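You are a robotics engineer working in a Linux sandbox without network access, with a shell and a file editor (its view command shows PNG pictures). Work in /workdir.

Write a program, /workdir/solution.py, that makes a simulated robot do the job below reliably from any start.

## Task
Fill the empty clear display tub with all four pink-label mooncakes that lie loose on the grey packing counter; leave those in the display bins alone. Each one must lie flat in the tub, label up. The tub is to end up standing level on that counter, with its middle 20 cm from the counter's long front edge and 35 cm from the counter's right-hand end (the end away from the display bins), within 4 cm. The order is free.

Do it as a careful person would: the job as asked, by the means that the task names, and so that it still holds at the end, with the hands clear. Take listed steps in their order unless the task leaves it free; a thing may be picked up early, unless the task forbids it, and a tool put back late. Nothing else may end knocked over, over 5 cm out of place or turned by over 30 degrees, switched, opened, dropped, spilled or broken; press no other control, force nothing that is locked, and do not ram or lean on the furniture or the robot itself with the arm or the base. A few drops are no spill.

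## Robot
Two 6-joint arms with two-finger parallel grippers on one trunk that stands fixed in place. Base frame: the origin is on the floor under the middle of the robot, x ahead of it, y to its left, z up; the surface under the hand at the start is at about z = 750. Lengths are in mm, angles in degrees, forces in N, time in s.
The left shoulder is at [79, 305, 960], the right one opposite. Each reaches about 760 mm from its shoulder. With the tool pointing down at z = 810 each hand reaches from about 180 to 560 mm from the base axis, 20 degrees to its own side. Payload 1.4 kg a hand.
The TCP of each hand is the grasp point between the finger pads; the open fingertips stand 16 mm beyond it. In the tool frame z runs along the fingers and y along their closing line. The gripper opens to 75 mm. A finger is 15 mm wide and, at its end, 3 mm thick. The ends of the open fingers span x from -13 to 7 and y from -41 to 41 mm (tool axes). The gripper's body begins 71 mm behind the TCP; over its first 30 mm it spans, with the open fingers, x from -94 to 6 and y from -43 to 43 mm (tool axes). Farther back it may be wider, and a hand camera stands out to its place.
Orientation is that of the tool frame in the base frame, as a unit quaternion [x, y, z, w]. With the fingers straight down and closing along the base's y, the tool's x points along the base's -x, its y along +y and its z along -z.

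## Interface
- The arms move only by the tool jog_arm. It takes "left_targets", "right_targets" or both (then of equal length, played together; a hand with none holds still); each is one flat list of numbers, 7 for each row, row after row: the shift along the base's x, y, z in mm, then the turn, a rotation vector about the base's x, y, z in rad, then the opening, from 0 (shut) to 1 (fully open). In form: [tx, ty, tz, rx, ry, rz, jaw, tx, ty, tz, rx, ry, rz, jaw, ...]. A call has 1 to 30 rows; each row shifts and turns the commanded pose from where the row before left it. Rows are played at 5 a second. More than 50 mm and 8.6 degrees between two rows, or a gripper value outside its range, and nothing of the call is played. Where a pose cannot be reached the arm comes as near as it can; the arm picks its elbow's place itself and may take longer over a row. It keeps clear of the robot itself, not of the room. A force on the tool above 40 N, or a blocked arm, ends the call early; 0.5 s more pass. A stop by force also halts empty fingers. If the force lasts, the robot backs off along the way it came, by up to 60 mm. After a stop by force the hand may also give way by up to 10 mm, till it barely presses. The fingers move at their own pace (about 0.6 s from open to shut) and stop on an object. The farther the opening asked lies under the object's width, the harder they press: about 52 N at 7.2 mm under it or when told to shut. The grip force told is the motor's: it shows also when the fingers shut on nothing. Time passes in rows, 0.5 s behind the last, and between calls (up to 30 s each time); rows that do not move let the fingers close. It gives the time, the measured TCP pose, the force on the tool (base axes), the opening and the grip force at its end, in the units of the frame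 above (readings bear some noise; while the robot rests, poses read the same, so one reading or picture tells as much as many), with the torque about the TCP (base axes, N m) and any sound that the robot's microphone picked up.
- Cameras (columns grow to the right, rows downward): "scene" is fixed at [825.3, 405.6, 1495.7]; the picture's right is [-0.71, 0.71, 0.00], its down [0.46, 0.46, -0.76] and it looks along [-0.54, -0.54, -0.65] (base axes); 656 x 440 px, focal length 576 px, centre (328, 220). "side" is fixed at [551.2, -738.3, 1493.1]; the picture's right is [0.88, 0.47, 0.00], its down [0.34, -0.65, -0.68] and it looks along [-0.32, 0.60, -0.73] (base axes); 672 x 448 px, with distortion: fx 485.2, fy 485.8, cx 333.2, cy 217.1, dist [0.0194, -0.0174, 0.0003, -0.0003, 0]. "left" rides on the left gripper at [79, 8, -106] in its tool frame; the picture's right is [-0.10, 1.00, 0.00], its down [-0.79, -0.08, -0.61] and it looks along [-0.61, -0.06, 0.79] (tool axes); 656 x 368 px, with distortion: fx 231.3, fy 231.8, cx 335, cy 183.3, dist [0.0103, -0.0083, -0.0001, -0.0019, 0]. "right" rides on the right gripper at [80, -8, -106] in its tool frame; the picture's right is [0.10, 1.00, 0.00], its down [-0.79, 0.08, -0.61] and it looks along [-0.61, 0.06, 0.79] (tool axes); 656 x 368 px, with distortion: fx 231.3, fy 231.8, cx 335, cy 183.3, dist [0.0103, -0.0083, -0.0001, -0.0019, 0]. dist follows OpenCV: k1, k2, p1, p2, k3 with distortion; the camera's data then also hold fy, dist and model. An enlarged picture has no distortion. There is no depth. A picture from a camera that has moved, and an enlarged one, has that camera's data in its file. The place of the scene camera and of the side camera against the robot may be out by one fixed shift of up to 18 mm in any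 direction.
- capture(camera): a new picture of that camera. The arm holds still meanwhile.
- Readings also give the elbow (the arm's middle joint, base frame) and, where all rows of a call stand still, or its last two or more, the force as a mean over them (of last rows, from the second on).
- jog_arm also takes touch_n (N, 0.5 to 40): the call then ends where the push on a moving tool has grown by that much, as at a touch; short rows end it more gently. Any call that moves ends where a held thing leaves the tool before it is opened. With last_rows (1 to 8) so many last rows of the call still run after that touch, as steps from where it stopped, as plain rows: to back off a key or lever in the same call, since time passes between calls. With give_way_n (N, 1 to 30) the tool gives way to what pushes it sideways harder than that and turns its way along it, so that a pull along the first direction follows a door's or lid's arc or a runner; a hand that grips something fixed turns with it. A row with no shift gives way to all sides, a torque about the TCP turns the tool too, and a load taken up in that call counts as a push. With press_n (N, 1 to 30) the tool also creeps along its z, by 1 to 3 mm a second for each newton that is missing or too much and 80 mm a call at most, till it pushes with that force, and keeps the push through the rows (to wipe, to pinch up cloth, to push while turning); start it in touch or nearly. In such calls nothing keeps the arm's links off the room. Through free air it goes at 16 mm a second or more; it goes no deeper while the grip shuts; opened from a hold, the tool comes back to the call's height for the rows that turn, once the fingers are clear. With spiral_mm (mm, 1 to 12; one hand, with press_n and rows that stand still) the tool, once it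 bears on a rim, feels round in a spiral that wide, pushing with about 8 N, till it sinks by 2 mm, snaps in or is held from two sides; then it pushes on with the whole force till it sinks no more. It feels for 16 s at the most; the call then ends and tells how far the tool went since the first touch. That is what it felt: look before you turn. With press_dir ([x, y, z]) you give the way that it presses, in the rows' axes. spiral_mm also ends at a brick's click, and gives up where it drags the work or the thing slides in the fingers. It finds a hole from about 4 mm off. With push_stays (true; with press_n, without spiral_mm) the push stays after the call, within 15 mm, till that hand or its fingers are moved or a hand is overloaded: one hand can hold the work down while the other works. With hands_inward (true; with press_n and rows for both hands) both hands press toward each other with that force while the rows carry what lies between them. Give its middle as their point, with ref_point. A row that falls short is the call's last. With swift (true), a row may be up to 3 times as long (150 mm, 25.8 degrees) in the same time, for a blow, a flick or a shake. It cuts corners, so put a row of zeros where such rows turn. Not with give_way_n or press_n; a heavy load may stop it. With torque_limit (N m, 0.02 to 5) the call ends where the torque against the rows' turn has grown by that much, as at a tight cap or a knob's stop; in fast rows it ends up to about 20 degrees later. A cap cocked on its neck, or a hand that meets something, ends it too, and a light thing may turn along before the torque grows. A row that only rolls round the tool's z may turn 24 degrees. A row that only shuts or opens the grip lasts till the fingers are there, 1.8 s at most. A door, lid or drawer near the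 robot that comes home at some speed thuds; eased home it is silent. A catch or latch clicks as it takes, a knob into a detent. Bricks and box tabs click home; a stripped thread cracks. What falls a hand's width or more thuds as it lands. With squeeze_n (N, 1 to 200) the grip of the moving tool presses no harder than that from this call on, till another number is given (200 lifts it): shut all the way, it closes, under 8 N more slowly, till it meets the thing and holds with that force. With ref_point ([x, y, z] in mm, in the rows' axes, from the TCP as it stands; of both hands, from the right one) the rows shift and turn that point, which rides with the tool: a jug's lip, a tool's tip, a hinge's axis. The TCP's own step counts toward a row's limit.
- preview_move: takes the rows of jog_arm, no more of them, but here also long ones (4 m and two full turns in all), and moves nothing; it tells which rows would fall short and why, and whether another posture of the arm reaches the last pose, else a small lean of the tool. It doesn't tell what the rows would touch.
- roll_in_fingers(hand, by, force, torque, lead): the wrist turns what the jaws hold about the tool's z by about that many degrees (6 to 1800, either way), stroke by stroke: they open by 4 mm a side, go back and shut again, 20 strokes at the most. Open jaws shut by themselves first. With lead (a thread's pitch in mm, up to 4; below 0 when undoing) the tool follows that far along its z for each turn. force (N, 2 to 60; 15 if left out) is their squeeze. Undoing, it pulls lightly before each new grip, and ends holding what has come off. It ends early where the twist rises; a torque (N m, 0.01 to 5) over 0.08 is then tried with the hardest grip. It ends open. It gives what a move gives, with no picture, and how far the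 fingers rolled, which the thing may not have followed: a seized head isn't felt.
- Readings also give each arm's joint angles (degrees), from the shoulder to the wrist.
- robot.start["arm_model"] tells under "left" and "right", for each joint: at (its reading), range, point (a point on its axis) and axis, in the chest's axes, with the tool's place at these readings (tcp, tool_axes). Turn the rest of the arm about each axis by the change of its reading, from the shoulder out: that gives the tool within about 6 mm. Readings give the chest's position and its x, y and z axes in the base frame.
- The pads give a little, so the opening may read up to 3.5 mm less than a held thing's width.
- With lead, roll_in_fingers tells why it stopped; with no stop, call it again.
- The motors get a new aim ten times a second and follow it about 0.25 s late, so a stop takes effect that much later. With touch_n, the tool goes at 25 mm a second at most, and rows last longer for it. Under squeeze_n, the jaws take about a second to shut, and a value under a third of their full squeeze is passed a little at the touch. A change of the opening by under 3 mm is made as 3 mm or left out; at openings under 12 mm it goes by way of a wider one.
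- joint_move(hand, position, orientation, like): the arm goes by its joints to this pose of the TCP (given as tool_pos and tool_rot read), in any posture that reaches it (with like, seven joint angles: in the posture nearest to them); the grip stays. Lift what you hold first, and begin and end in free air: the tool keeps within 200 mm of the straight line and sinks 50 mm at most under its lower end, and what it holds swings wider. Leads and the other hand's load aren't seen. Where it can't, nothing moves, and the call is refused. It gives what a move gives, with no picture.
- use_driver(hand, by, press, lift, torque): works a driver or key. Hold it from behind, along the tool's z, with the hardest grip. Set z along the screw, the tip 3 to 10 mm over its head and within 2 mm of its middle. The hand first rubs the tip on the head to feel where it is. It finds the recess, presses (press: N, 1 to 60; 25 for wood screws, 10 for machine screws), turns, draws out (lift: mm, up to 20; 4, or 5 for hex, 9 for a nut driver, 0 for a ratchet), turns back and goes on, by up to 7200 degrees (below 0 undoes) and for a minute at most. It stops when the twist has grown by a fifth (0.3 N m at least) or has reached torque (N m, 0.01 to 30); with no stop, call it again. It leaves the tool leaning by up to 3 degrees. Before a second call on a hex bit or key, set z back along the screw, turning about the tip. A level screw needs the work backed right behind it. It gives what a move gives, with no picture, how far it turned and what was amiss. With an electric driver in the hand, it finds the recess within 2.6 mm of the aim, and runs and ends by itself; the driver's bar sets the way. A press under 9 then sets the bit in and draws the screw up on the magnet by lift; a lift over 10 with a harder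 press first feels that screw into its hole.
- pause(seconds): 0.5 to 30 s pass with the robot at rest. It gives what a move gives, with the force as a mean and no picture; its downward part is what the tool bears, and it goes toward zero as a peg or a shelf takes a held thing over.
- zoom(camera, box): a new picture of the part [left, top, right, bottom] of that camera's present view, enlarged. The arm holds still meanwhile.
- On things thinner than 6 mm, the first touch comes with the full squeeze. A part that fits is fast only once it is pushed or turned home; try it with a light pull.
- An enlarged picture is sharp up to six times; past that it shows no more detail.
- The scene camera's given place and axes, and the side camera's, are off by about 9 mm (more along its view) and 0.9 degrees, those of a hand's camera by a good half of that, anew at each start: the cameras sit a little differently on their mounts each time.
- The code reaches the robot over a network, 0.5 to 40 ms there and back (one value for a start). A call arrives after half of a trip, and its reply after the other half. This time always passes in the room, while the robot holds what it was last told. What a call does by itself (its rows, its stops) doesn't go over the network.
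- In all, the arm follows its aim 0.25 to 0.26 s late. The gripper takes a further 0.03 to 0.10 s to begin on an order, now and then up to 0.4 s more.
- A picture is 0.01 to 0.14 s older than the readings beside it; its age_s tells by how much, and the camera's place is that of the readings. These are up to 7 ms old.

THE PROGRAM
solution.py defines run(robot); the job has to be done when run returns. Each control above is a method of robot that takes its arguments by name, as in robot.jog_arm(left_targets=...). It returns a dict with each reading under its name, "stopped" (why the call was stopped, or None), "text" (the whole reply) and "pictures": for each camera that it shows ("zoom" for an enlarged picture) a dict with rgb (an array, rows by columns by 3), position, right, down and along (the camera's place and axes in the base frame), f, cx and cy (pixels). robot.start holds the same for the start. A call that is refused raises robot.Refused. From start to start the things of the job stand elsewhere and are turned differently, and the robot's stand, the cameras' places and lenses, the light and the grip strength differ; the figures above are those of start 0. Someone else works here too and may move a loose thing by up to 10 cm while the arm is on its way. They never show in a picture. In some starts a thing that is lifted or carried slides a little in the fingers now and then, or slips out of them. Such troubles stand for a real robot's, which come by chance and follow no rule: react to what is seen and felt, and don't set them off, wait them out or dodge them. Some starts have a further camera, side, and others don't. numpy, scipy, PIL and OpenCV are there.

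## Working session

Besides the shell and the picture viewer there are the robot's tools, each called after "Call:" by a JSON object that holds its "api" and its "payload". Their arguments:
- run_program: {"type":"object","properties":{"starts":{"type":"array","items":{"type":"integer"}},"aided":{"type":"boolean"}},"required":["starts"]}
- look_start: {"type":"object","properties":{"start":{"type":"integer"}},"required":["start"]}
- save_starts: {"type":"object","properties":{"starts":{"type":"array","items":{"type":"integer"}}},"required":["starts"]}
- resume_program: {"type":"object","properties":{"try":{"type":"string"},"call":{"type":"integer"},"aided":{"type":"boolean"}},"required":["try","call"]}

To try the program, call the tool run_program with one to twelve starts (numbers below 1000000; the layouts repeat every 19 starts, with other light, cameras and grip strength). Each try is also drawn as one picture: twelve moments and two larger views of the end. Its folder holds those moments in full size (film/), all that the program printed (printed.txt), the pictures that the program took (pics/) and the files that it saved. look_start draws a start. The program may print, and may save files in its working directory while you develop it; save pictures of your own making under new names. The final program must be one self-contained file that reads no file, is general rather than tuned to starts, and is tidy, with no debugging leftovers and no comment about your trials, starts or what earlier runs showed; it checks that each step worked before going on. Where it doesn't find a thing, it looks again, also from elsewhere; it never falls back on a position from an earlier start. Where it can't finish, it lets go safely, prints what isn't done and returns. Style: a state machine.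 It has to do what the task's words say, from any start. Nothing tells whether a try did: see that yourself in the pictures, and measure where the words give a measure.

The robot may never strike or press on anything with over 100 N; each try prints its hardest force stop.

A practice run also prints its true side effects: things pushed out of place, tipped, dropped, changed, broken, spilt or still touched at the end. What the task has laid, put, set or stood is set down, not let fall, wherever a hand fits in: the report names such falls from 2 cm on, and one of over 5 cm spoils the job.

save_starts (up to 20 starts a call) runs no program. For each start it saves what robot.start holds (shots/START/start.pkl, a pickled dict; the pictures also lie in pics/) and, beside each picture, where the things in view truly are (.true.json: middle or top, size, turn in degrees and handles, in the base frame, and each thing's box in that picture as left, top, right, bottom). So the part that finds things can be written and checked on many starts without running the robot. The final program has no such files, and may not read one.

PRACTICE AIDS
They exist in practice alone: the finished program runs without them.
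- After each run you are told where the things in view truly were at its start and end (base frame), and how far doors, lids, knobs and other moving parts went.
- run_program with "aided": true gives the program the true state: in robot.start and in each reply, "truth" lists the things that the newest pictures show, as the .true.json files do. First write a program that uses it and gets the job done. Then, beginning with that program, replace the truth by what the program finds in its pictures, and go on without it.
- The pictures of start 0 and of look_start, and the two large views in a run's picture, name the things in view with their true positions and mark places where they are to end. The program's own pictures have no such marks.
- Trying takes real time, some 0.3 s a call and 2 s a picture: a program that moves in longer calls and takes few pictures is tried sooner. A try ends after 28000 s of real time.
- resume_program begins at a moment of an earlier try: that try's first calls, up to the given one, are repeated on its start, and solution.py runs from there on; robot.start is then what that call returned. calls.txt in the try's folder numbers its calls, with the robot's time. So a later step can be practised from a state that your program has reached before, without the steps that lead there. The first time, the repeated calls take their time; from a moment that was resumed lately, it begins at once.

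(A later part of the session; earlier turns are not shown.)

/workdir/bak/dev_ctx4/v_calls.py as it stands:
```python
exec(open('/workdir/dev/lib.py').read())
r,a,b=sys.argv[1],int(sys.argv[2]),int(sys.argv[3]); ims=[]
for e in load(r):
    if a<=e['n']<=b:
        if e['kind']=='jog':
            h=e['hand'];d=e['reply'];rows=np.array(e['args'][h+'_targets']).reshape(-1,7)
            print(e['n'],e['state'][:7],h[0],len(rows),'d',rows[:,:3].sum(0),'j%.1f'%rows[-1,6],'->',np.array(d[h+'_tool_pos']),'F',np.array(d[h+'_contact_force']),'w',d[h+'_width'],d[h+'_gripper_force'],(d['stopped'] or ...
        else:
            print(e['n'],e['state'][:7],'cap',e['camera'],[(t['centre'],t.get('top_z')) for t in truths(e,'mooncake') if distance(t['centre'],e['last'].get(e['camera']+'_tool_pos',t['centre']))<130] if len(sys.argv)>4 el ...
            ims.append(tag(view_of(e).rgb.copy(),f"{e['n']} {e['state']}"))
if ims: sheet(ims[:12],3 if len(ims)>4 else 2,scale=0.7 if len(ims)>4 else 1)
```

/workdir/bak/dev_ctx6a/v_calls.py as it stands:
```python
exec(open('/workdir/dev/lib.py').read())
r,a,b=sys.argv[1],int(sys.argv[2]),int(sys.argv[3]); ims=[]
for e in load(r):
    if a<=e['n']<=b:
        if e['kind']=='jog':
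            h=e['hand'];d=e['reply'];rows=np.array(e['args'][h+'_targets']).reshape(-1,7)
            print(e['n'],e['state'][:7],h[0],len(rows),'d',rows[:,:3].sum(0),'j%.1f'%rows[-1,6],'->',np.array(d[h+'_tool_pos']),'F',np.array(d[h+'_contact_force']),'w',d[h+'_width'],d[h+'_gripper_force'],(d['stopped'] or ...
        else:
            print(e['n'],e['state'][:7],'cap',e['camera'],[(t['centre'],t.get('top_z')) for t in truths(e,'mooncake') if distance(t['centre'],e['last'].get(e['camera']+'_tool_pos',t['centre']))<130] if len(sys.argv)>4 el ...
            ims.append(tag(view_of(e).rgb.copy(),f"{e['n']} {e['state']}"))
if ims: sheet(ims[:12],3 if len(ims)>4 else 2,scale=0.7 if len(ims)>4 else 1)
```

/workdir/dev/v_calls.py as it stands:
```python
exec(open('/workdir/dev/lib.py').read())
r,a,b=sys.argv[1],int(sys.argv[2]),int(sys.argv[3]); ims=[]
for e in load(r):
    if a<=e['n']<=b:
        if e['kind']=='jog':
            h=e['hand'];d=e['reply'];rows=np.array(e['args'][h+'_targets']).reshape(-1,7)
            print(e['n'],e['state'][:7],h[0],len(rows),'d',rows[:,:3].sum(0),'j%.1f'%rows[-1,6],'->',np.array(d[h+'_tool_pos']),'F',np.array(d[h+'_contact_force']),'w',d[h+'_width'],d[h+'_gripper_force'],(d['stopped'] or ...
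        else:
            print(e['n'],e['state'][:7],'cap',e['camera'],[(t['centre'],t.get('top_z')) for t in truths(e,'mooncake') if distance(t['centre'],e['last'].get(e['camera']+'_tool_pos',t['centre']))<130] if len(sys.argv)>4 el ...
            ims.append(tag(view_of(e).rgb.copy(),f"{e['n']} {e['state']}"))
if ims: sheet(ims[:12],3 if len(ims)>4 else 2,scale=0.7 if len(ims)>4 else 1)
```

Call:
{"api": "run_program", "payload": {"starts": [224,225,226,227,228,229], "aided": true}}

```text
start 224: the program ran to its end; ended at 488 s after 328 calls; force stops 0; side effects: none; picture: runs/026_start224/film.png
truly, at the start (base frame, mm): mooncake middle [370.0, 193.0, 762.0], turned -75.0 degrees; clear display tub top [387.0, -207.0, 754.0], turned 87.0 degrees; mooncake middle [431.0, 50.0, 762.0], turned 130.0 degrees; mooncake middle [381.0, -443.0, 762.0], turned 175.0 degrees; mooncake middle [580.0, 158.0, 762.0], turned -173.0 degrees; clear display tub middle [387.0, -207.0, 787.0], turned 87.0 degrees; packing counter top [630.0, 135.0, 750.0], turned -90.0 degrees
truly, at the end (base frame, mm): mooncake middle [501.0, -242.0, 766.0]; clear display tub top [430.0, -293.0, 754.0], turned 88.0 degrees; mooncake middle [496.0, -345.0, 767.0]; mooncake middle [366.0, -340.0, 766.0]; mooncake middle [384.0, -211.0, 766.0]; clear display tub middle [430.0, -293.0, 787.0], turned 88.0 degrees; packing counter top [630.0, 135.0, 750.0], turned -90.0 degrees; shop scale tare button middle [577.0, 465.0, 814.0], slid to -0.0 (shut 0.0, open 2.0)
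truly, parts that move: shop scale tare button slides from 0 (shut) to 2 (open) mm: -0 at the start, -0 to -0 on the way, -0 at the end; green print button slides from 0 (shut) to 3 (open) mm: -0 at the start, -0 to -0 on the way, -0 at the end; left counter cupboard door turns from 0 (shut) to 108 (open) degrees: 0 at the start, 0 to 0 on the way, 0 at the end; printer power switch turns from -10 (shut) to 10 (open) degrees: 10 at the start, 10 to 10 on the way, 10 at the end; printer cover turns from 0 (shut) to 105 (open) degrees: -0 at the start, -0 to -0 on the way, -0 at the end; right counter cupboard door turns from 0 (shut) to 108 (open) degrees: 0 at the start, 0 to 0 on the way, 0 at the end
carry: the held thing left the tool
carry: the held thing left the tool
carry: the held thing left the tool
Done: the four cakes lie in the tub, and it stands at its place.

start 225: the program ran to its end; ended at 458 s after 268 calls; force stops 0; side effects: none; picture: runs/026_start225/film.png
truly, at the start (base frame, mm): mooncake middle [427.0, 219.0, 762.0], turned 80.0 degrees; clear display tub top [422.0, -27.0, 754.0], turned 93.0 degrees; mooncake middle [530.0, 300.0, 762.0], turned -126.0 degrees; mooncake middle [328.0, -275.0, 762.0], turned -169.0 degrees; mooncake middle [689.0, 186.0, 762.0], turned -97.0 degrees; clear display tub middle [422.0, -27.0, 787.0], turned 93.0 degrees; packing counter top [680.0, 135.0, 750.0], turned -90.0 degrees
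truly, at the end (base frame, mm): mooncake middle [540.0, -251.0, 766.0]; clear display tub top [488.0, -304.0, 754.0], turned 93.0 degrees; mooncake middle [428.0, -253.0, 766.0]; mooncake middle [429.0, -356.0, 766.0]; mooncake middle [689.0, 186.0, 762.0], turned -97.0 degrees; clear display tub middle [488.0, -304.0, 787.0], turned 93.0 degrees; packing counter top [680.0, 135.0, 750.0], turned -90.0 degrees; shop scale tare button middle [627.0, 465.0, 814.0], slid to -0.0 (shut 0.0, open 2.0)
truly, parts that move: shop scale tare button slides from 0 (shut) to 2 (open) mm: -0 at the start, -0 to -0 on the way, -0 at the end; printer power switch turns from -10 (shut) to 10 (open) degrees: 10 at the start, 10 to 10 on the way, 10 at the end; top counter drawer slides from 0 (shut) to 475 (open) mm: 0 at the start, 0 to 0 on the way, 0 at the end; green print button slides from 0 (shut) to 3 (open) mm: -0 at the start, -0 to -0 on the way, -0 at the end; second counter drawer slides from 0 (shut) to 475 (open) mm: 0 at the start, 0 to 0 on the way, 0 at the end; printer cover turns from 0 (shut) to 105 (open) degrees: -0 at the start, -0 to -0 on the way, -0 at the end; left counter cupboard door turns from 0 (shut) to 108 (open) degrees: 0 at the start, 0 to 0 on the way, 0 at the end; right counter cupboard door turns from 0 (shut) to 108 (open) degrees: 0 at the start, 0 to 0 on the way, 0 at the end
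reach: the cake does not show before the fingers
reach: the cake does not show before the fingers
reach: the cake has been moved
reach: the cake does not show before the fingers
reach: the cake does not show before the fingers
reach: the cake does not show before the fingers
reach: the cake does not show before the fingers
Not done: 1 of the 4 cakes not seen lying flat, label up, in the tub.

start 226: the program ran to its end; ended at 1142 s after 707 calls; force stops 1, the hardest at 41 N; side effects: none; picture: runs/026_start226/film.png
truly, at the start (base frame, mm): mooncake middle [275.0, 211.0, 762.0], turned 131.0 degrees; clear display tub top [346.0, -129.0, 754.0], turned 90.0 degrees; mooncake middle [391.0, 209.0, 762.0], turned -165.0 degrees; mooncake middle [319.0, -527.0, 762.0], turned 155.0 degrees; mooncake middle [636.0, 154.0, 762.0], turned 43.0 degrees; clear display tub middle [346.0, -129.0, 787.0], turned 90.0 degrees; packing counter top [630.0, 185.0, 750.0], turned -90.0 degrees
truly, at the end (base frame, mm): mooncake middle [400.0, -174.0, 766.0]; clear display tub top [429.0, -265.0, 754.0], turned 81.0 degrees; mooncake middle [488.0, -321.0, 766.0]; mooncake middle [342.0, -353.0, 766.0]; mooncake middle [498.0, -225.0, 766.0]; clear display tub middle [429.0, -265.0, 787.0], turned 81.0 degrees; packing counter top [630.0, 185.0, 750.0], turned -90.0 degrees
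truly, parts that move: shop scale tare button slides from 0 (shut) to 2 (open) mm: -0 at the start, -0 to -0 on the way, -0 at the end; right counter cupboard door turns from 0 (shut) to 108 (open) degrees: 0 at the start, 0 to 0 on the way, 0 at the end; left counter cupboard door turns from 0 (shut) to 108 (open) degrees: 0 at the start, 0 to 0 on the way, 0 at the end; green print button slides from 0 (shut) to 3 (open) mm: -0 at the start, -0 to -0 on the way, -0 at the end; printer power switch turns from -10 (shut) to 10 (open) degrees: 10 at the start, 10 to 10 on the way, 10 at the end; printer cover turns from 0 (shut) to 105 (open) degrees: -0 at the start, -0 to -0 on the way, -0 at the end
carry: the held thing left the tool
turn: the hand is held up on its way down
turn: the hand is held up on its way down
turn: the hand is held up on its way down
turn: the hand is held up on its way down
turn: the hand is held up on its way down
turn: the hand is held up on its way down
turn: the hand is held up on its way down
turn: the hand is held up on its way down
reach: the cake does not show before the fingers
carry: the held thing left the tool
carry: the held thing left the tool
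carry: the held thing left the tool
carry: the held thing left the tool
grip: the fingers have not passed beside the cake
grip: the fingers have not passed beside the cake
grip: stopped in row 3 (right hand): the force on the tool passed its 
carry: the cake is not in the fingers
grip: the fingers have not passed beside the cake
Done: the four cakes lie in the tub, and it stands at its place.

start 227: the program ran to its end; ended at 850 s after 508 calls; force stops 0; side effects: none; picture: runs/026_start227/film.png
truly, at the start (base frame, mm): mooncake middle [242.0, 206.0, 762.0], turned -14.0 degrees; clear display tub top [343.0, -71.0, 754.0], turned 87.0 degrees; mooncake middle [370.0, 274.0, 762.0], turned -94.0 degrees; mooncake middle [290.0, -319.0, 762.0], turned 155.0 degrees; mooncake middle [577.0, 259.0, 762.0], turned 145.0 degrees; clear display tub middle [343.0, -71.0, 787.0], turned 87.0 degrees; packing counter top [580.0, 135.0, 750.0], turned -90.0 degrees; red-label pastry middle [670.0, 38.0, 762.0], turned -90.0 degrees; shop scale tare button middle [527.0, 465.0, 814.0], slid to -0.0 (shut 0.0, open 2.0)
truly, at the end (base frame, mm): mooncake middle [336.0, -248.0, 766.0]; clear display tub top [386.0, -305.0, 754.0], turned 86.0 degrees; mooncake middle [447.0, -359.0, 766.0]; mooncake middle [330.0, -352.0, 766.0]; mooncake middle [450.0, -255.0, 766.0]; clear display tub middle [386.0, -305.0, 787.0], turned 86.0 degrees; packing counter top [580.0, 135.0, 750.0], turned -90.0 degrees; shop scale tare button middle [527.0, 465.0, 814.0], slid to -0.0 (shut 0.0, open 2.0)
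truly, parts that move: shop scale tare button slides from 0 (shut) to 2 (open) mm: -0 at the start, -0 to -0 on the way, -0 at the end; printer power switch turns from -10 (shut) to 10 (open) degrees: 10 at the start, 10 to 10 on the way, 10 at the end; green print button slides from 0 (shut) to 3 (open) mm: -0 at the start, -0 to -0 on the way, -0 at the end; printer cover turns from 0 (shut) to 105 (open) degrees: -0 at the start, -0 to -0 on the way, -0 at the end
carry: the held thing left the tool
carry: the held thing left the tool
carry: the held thing left the tool
carry: the held thing left the tool
carry: the held thing left the tool
Done: the four cakes lie in the tub, and it stands at its place.

start 228: the program ran to its end; ended at 698 s after 423 calls; force stops 0; side effects: mooncake tipped; mooncake tipped; spare tub is still touched; picture: runs/026_start228/film.png
truly, at the start (base frame, mm): mooncake middle [368.0, 69.0, 762.0], turned -13.0 degrees; clear display tub top [393.0, -226.0, 754.0], turned 11.0 degrees; mooncake middle [410.0, -21.0, 762.0], turned 0.0 degrees; mooncake middle [278.0, -479.0, 762.0], turned -26.0 degrees; mooncake middle [492.0, 98.0, 762.0], turned 156.0 degrees; clear display tub middle [393.0, -226.0, 787.0], turned 11.0 degrees; packing counter top [580.0, 85.0, 750.0], turned -90.0 degrees; red-label pastry middle [670.0, -221.0, 762.0], turned -90.0 degrees; box lid middle [680.0, -470.0, 792.0], turned -86.0 degrees; gift box middle [680.0, -470.0, 771.0], turned -86.0 degrees
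truly, at the end (base frame, mm): mooncake middle [328.0, 22.0, 765.0]; clear display tub top [339.0, -142.0, 754.0], turned 12.0 degrees; mooncake middle [404.0, 39.0, 762.0], turned 12.0 degrees; mooncake middle [311.0, -215.0, 766.0]; mooncake middle [201.0, -99.0, 784.0]; clear display tub middle [339.0, -142.0, 787.0], turned 12.0 degrees; packing counter top [580.0, 85.0, 750.0], turned -90.0 degrees; red-label pastry middle [670.0, -221.0, 762.0], turned -90.0 degrees; shop scale tare button middle [527.0, 415.0, 814.0], slid to -0.0 (shut 0.0, open 2.0); green print button middle [767.0, 137.0, 859.0], slid to -0.0 (shut 0.0, open 3.0); printer power switch middle [768.0, 228.0, 862.0], turned to 10.0 degrees (shut -10.0, open 10.0)
truly, parts that move: shop scale tare button slides from 0 (shut) to 2 (open) mm: -0 at the start, -0 to -0 on the way, -0 at the end; right counter cupboard door turns from 0 (shut) to 108 (open) degrees: 0 at the start, 0 to 0 on the way, 0 at the end; green print button slides from 0 (shut) to 3 (open) mm: -0 at the start, -0 to -0 on the way, -0 at the end; printer power switch turns from -10 (shut) to 10 (open) degrees: 10 at the start, 10 to 10 on the way, 10 at the end; printer cover turns from 0 (shut) to 105 (open) degrees: -0 at the start, -0 to -0 on the way, -0 at the end; left counter cupboard door turns from 0 (shut) to 108 (open) degrees: 0 at the start, 0 to 0 on the way, 0 at the end
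carry: the held thing left the tool
carry: the held thing left the tool
carry: the held thing left the tool
inspect: the cake does not show where it was
inspect: the cake does not show where it was
inspect: the cake does not show where it was
inspect: the cake does not show where it was
inspect: the cake does not show where it was
grip: the fingers have not passed beside the cake
grip: the fingers have not passed beside the cake
turn: the hand is held up on its way down
inspect: the cake does not show where it was
inspect: the cake does not show where it was
inspect: the cake does not show where it was
inspect: the cake does not show where it was
inspect: the cake does not show where it was
inspect: the cake does not show where it was
inspect: the cake does not show where it was
turn: the hand is held up on its way down
reach: the left arm does not get to [395.  13. 816.]
recover: row 1 steps farther than a row can; nothing moved
recover: row 1 steps farther than a row can; nothing moved
recover: row 1 steps farther than a row can; nothing moved
recover: row 1 steps farther than a row can; nothing moved
recover: row 1 steps farther than a row can; nothing moved
give_up: row 1 steps farther than a row can; nothing moved
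Not done: 3 of the 4 cakes not seen lying flat, label up, in the tub.
Not done: the tub has not been seen at its place.

start 229: the program ran to its end; ended at 577 s after 397 calls; force stops 0; side effects: none; picture: runs/026_start229/film.png
truly, at the start (base frame, mm): mooncake middle [402.0, 100.0, 762.0], turned -161.0 degrees; clear display tub top [431.0, -238.0, 754.0], turned -12.0 degrees; mooncake middle [518.0, -14.0, 762.0], turned 12.0 degrees; mooncake middle [277.0, -563.0, 762.0], turned -7.0 degrees; mooncake middle [653.0, 25.0, 762.0], turned 128.0 degrees; clear display tub middle [431.0, -238.0, 787.0], turned -12.0 degrees; packing counter top [630.0, 85.0, 750.0], turned -90.0 degrees
truly, at the end (base frame, mm): mooncake middle [459.0, -425.0, 766.0]; clear display tub top [433.0, -345.0, 754.0], turned -20.0 degrees; mooncake middle [497.0, -309.0, 766.0]; mooncake middle [371.0, -385.0, 766.0]; mooncake middle [415.0, -281.0, 767.0]; clear display tub middle [433.0, -345.0, 787.0], turned -20.0 degrees; packing counter top [630.0, 85.0, 750.0], turned -90.0 degrees
truly, parts that move: shop scale tare button slides from 0 (shut) to 2 (open) mm: -0 at the start, -0 to -0 on the way, -0 at the end; right counter cupboard door turns from 0 (shut) to 108 (open) degrees: 0 at the start, 0 to 0 on the way, 0 at the end; left counter cupboard door turns from 0 (shut) to 108 (open) degrees: 0 at the start, 0 to 0 on the way, 0 at the end; green print button slides from 0 (shut) to 3 (open) mm: -0 at the start, -0 to -0 on the way, -0 at the end; printer power switch turns from -10 (shut) to 10 (open) degrees: 10 at the start, 10 to 10 on the way, 10 at the end; printer cover turns from 0 (shut) to 105 (open) degrees: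 -0 at the start, -0 to -0 on the way, -0 at the end
reach: the cake does not show before the fingers
carry: the held thing left the tool
carry: the held thing left the tool
carry: the held thing left the tool
carry: the held thing left the tool
carry: the held thing left the tool
grip: the cake does not show before the fingers
Done: the four cakes lie in the tub, and it stands at its place.
```

```bash
cd /workdir && grep -v "^      \[" runs/026_start225/dbg.txt | cut -c1-190 | sed -n 28,75p
```

```text
      follow [ 0.2 -0.8 -3.4] [ 326.7 -274.1] y-167 b754.1 l1.12 m0.4 err[-1.3  0.9] t10
      follow [-1.3 -0.8 -0.4] [ 326.1 -275.5] y-167 b754.0 l1.12 m0.4 err[-1.9 -0.5] t10
[106 150s] grip off [-0.2  0.8 -1.5] z 771.5 w 55.0
[109 156s] carry slot [361.8 -78.2] 12/10 w 55.0 tub [424.6 -24.2] 93.6
[113 158s] aim slot [360.2 -78.9] 12/10 w 55.0 tub [420.5 -22.3] 96.1
[125 171s] set_down z 772.8 off [-0.3 -0.9 -0.2]
[132 182s] survey tub [424.  -24.1] 93.7 true [423. -32. 787.] counter [ 291.6 -657.6] 0.5
[133 187s] choose left [690.9 196.3] -> [493.8 -81.7]
[135 191s] inspect [711.8 167.2] y-103 b750.7 l1.28 m0.8 err[ 22.8 -18.8] pick -24/55 clutter 7 nearest 139 STROKE [ 26. -60.] [40.6 31.8]
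reach: the cake does not show before the fingers
[143 207s] recover 
[148 215s] survey tub [423.9 -24. ] 93.7 true [423. -32. 787.] counter [ 291.6 -657.6] 0.5
[149 221s] choose left [691. 196.] -> [493.  -69.7]
[151 225s] inspect [711.4 167.3] y-103 b750.8 l1.25 m0.8 err[ 22.4 -18.7] pick -24/55 clutter 3 nearest 141 STROKE [ 26. -60.] [40.6 31.8]
reach: the cake does not show before the fingers
[160 241s] recover 
[165 250s] survey tub [424.3 -23.9] 93.7 true [423. -32. 787.] counter [ 291.6 -657.6] 0.5
[166 255s] choose left [691.3 196.4] -> [493.4 -69.6]
[168 259s] inspect [711.1 168. ] y-102 b750.7 l1.29 m0.9 err[ 22.1 -18. ] pick -24/55 clutter 10 nearest 135 STROKE [ 26. -60.] [40.6 31.8]
reach: the cake has been moved
[176 274s] recover 
[181 283s] survey tub [424.9 -24.2] 93.7 true [423. -32. 787.] counter [ 291.6 -657.6] 0.5
[182 288s] choose left [692.  195.9] -> [493.9 -69.9]
[184 292s] inspect [711.4 167.4] y-102 b750.8 l1.25 m0.8 err[ 22.4 -18.6] pick -24/55 clutter 8 nearest 139 STROKE [ 26. -60.] [40.6 31.8]
reach: the cake does not show before the fingers
[192 308s] recover 
[197 317s] survey tub [424.3 -24.2] 93.7 true [423. -32. 787.] counter [ 291.6 -657.6] 0.5
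[198 322s] choose left [691.3 195.9] -> [494.1 -81.9]
[200 326s] inspect [711.7 167.9] y-102 b750.7 l1.26 m0.8 err[ 22.7 -18.1] pick -24/55 clutter 5 nearest 139 STROKE [ 26. -60.] [40.6 31.8]
reach: the cake does not show before the fingers
[208 341s] recover 
[213 350s] survey tub [424.3 -24.4] 93.7 true [423. -32. 787.] counter [ 291.6 -657.6] 0.5
[214 356s] choose left [691.4 195.8] -> [494.2 -82. ]
[216 360s] inspect [711.6 167.8] y-102 b750.7 l1.24 m0.8 err[ 22.6 -18.2] pick -24/55 clutter 6 nearest 140 STROKE [ 26. -60.] [40.6 31.8]
reach: the cake does not show before the fingers
[224 375s] recover 
[229 384s] survey tub [424.1 -24.2] 93.7 true [423. -32. 787.] counter [ 291.6 -657.6] 0.5
[230 389s] choose left [691.2 196. ] -> [493.2 -69.9]
[232 393s] inspect [712.2 167. ] y-102 b750.7 l1.28 m0.9 err[ 23.2 -19. ] pick -24/55 clutter 9 nearest 134 STROKE [ 26. -60.] [40.6 31.8]
reach: the cake does not show before the fingers
[240 408s] recover 
[245 417s] survey tub [425.  -23.9] 93.6 true [423. -32. 787.] counter [ 291.6 -657.6] 0.5
[245 417s] choose 
[245 417s] measure shift [  63.6 -282. ] tub [425.  -23.9] 93.6 true [423. -32. 787.] counter [ 291.6 -657.6] 0.5 w 75.0
[254 434s] take_tub shift [  63.6 -282. ] tub [421.  -29.9] 95.8 true [423. -32. 787.] counter [ 291.6 -657.6] 0.5 w 4.2
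[259 446s] slide_tub shift [  63.6 -282. ] tub [421.  -29.9] 95.8 true [423. -32. 787.] counter [ 291.6 -657.6] 0.5 w 75.0
[265 453s] survey tub [ 491.7 -306.3] 93.2 true [ 488. -304.  787.] counter [ 291.6 -657.6] 0.5
[265 453s] choose 
```

```bash
cd /workdir && python3 dev/v_calls.py 26:225 133 143; for d in runs/018_start16 runs/020_start206 runs/0*_start16; do echo $d; grep -v "^      \[" $d/dbg.txt | grep -A9 "choose left \[6[89]" | cut -c1-170 | head -24; done
```

```text
133 choose r 15 d [-122.3 -367.6   22.8] j1.0 -> [ 199.2 -479.2 1004.3] F [-1.7  2.2 -1.4] w 75.0 0.1   
134 inspect l 17 d [ 347.8 -264.4 -100.7] j1.0 -> [561.1 218.6 904.5] F [-7.1  1.3 -1.8] w 75.0 0.0   
135 inspect cap left 
136 reach l 10 d [-17.   11.7  10.4] j1.0 -> [545.7 227.5 905.6] F [ 4.1 -1.2  2.2] w 75.0 0.1   
137 reach cap left 
138 reach l 6 d [126.3 -48.9 -14.4] j1.0 -> [672.  180.8 901.6] F [-12.3   3.3  -0.1] w 75.0 0.0   
139 reach l 5 d [ 31.1   0.7 -70.1] j1.0 -> [701.9 179.2 831.4] F [-12.    2.2   1.5] w 75.0 0.0   
140 reach l 4 d [ 11.3 -12.3 -23.9] j1.0 -> [715.5 171.7 810. ] F [-8.6  0.2  1.2] w 75.0 0.1   
141 reach cap left 
142 recover l 7 d [0. 0. 0.] j1.0 -> [715.5 171.6 810.1] F [-7.1  1.8  1.2] w 75.0 0.0   
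143 recover l 6 d [-42.6  13.  112.3] j1.0 -> [674.  180.3 906.1] F [ 6.3 -0.7 -0.2] w 75.0 0.1   
runs/018_start16
runs/020_start206
[127 183s] choose left [693.5 194.2] -> [492.7 -81. ]
[129 187s] inspect [708.7 171.3] y-101 b750.7 l1.25 m0.8 err[ 19.7 -14.7] pick -24/55 clutter 16 nearest 124 STROKE [ 26. -60.] [40.6 31.8]
      follow [-5.8 -4.5 -6. ] [692.3 182.6] y-100 b762.8 l1.12 m0.6 err[ 3.3 -3.4] t55
[135 199s] reach [692.3 182.6] y-100 b762.8 l1.12 m0.6 err[ 3.3 -3.4] pick -6/55 STROKE [-26. -60.] [-40.6  31.8]
[149 220s] turn [724.7 216.5 833.3]
[154 230s] survey tub [423.  -22.7] 93.5 true [421. -30. 787.] counter [ 282.5 -654.9] -0.2
[155 236s] choose left [705.3 180.7] -> [492.6 -80.6]
[157 240s] inspect [721.7 156.4] y176 b750.9 l1.53 m0.7 err[ 20.7 -15.6] pick -10/50 clutter 27 nearest 112
      follow [-3.3  0.3 -5.6] [701.5 170.1] y173 b764.7 l1.31 m0.7 err[ 0.5 -1.9] t45
[163 246s] reach [701.5 170.1] y173 b764.7 l1.31 m0.7 err[ 0.5 -1.9] pick -7/45
runs/017_start16
[135 186s] choose left [682.4 197.9] -> [493.5 -69.9]
[137 190s] inspect [710.6 165.2] y-102 b750.7 l1.26 m0.7 err[ 21.6 -20.8] pick -24/55 clutter 0 nearest 158 STROKE [ 26. -60.] [40.6 31.8]
      follow [-7.8 -0.6 -8.7] [693.  185.7] y-102 b763.0 l1.20 m0.7 err[ 4.  -0.3] t55
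[143 202s] reach [693.  185.7] y-102 b763.0 l1.20 m0.7 err[ 4.  -0.3] pick -6/55 STROKE [-26. -60.] [-40.6  31.8]
[157 223s] turn [726.7 218.7 835.4]
[163 234s] survey tub [424.9 -23. ] 93.1 true [424. -31. 787.] counter [ 286.2 -659.4] 0.1
[164 239s] choose left [693.9 187.6] -> [493.5 -69.3]
[166 243s] inspect [716.5 155.4] y172 b750.8 l1.65 m0.8 err[ 25.5 -21.6] pick -14/50 clutter 12 nearest 131
      follow [-4.4  1.1 -5.7] [693.  175.5] y170 b764.5 l1.33 m0.6 err[ 2.  -1.5] t45
[173 250s] reach [693.  175.5] y170 b764.5 l1.33 m0.6 err[ 2.  -1.5] pick -10/45
      follow [ 1.5 -0.  -4.4] [693.1 175.2] y170 b761.5 l1.33 m0.8 err[ 2.1 -1.8] t45
      follow [-3.  -0.1 -4.4] [693.1 175. ] y170 b761.6 l1.33 m0.8 err[ 2.1 -2. ] t45
      follow [ 3.6 -0.7  3.3] [693.4 174.5] y170 b760.6 l1.33 m0.8 err[ 2.4 -2.5] t45
[182 258s] grip off [-3.4  1.8 -3.4] z 777.2 w 54.7
[185 264s] carry slot [493.5 -69.3] 6/40 w 54.7 tub [424.9 -23. ] 93.1
[189 266s] aim slot [484.2 -88.8] 6/40 w 54.7 tub [420.  -36.5] 88.0grep: runs/018_start16/dbg.txt: No such file or directory
```

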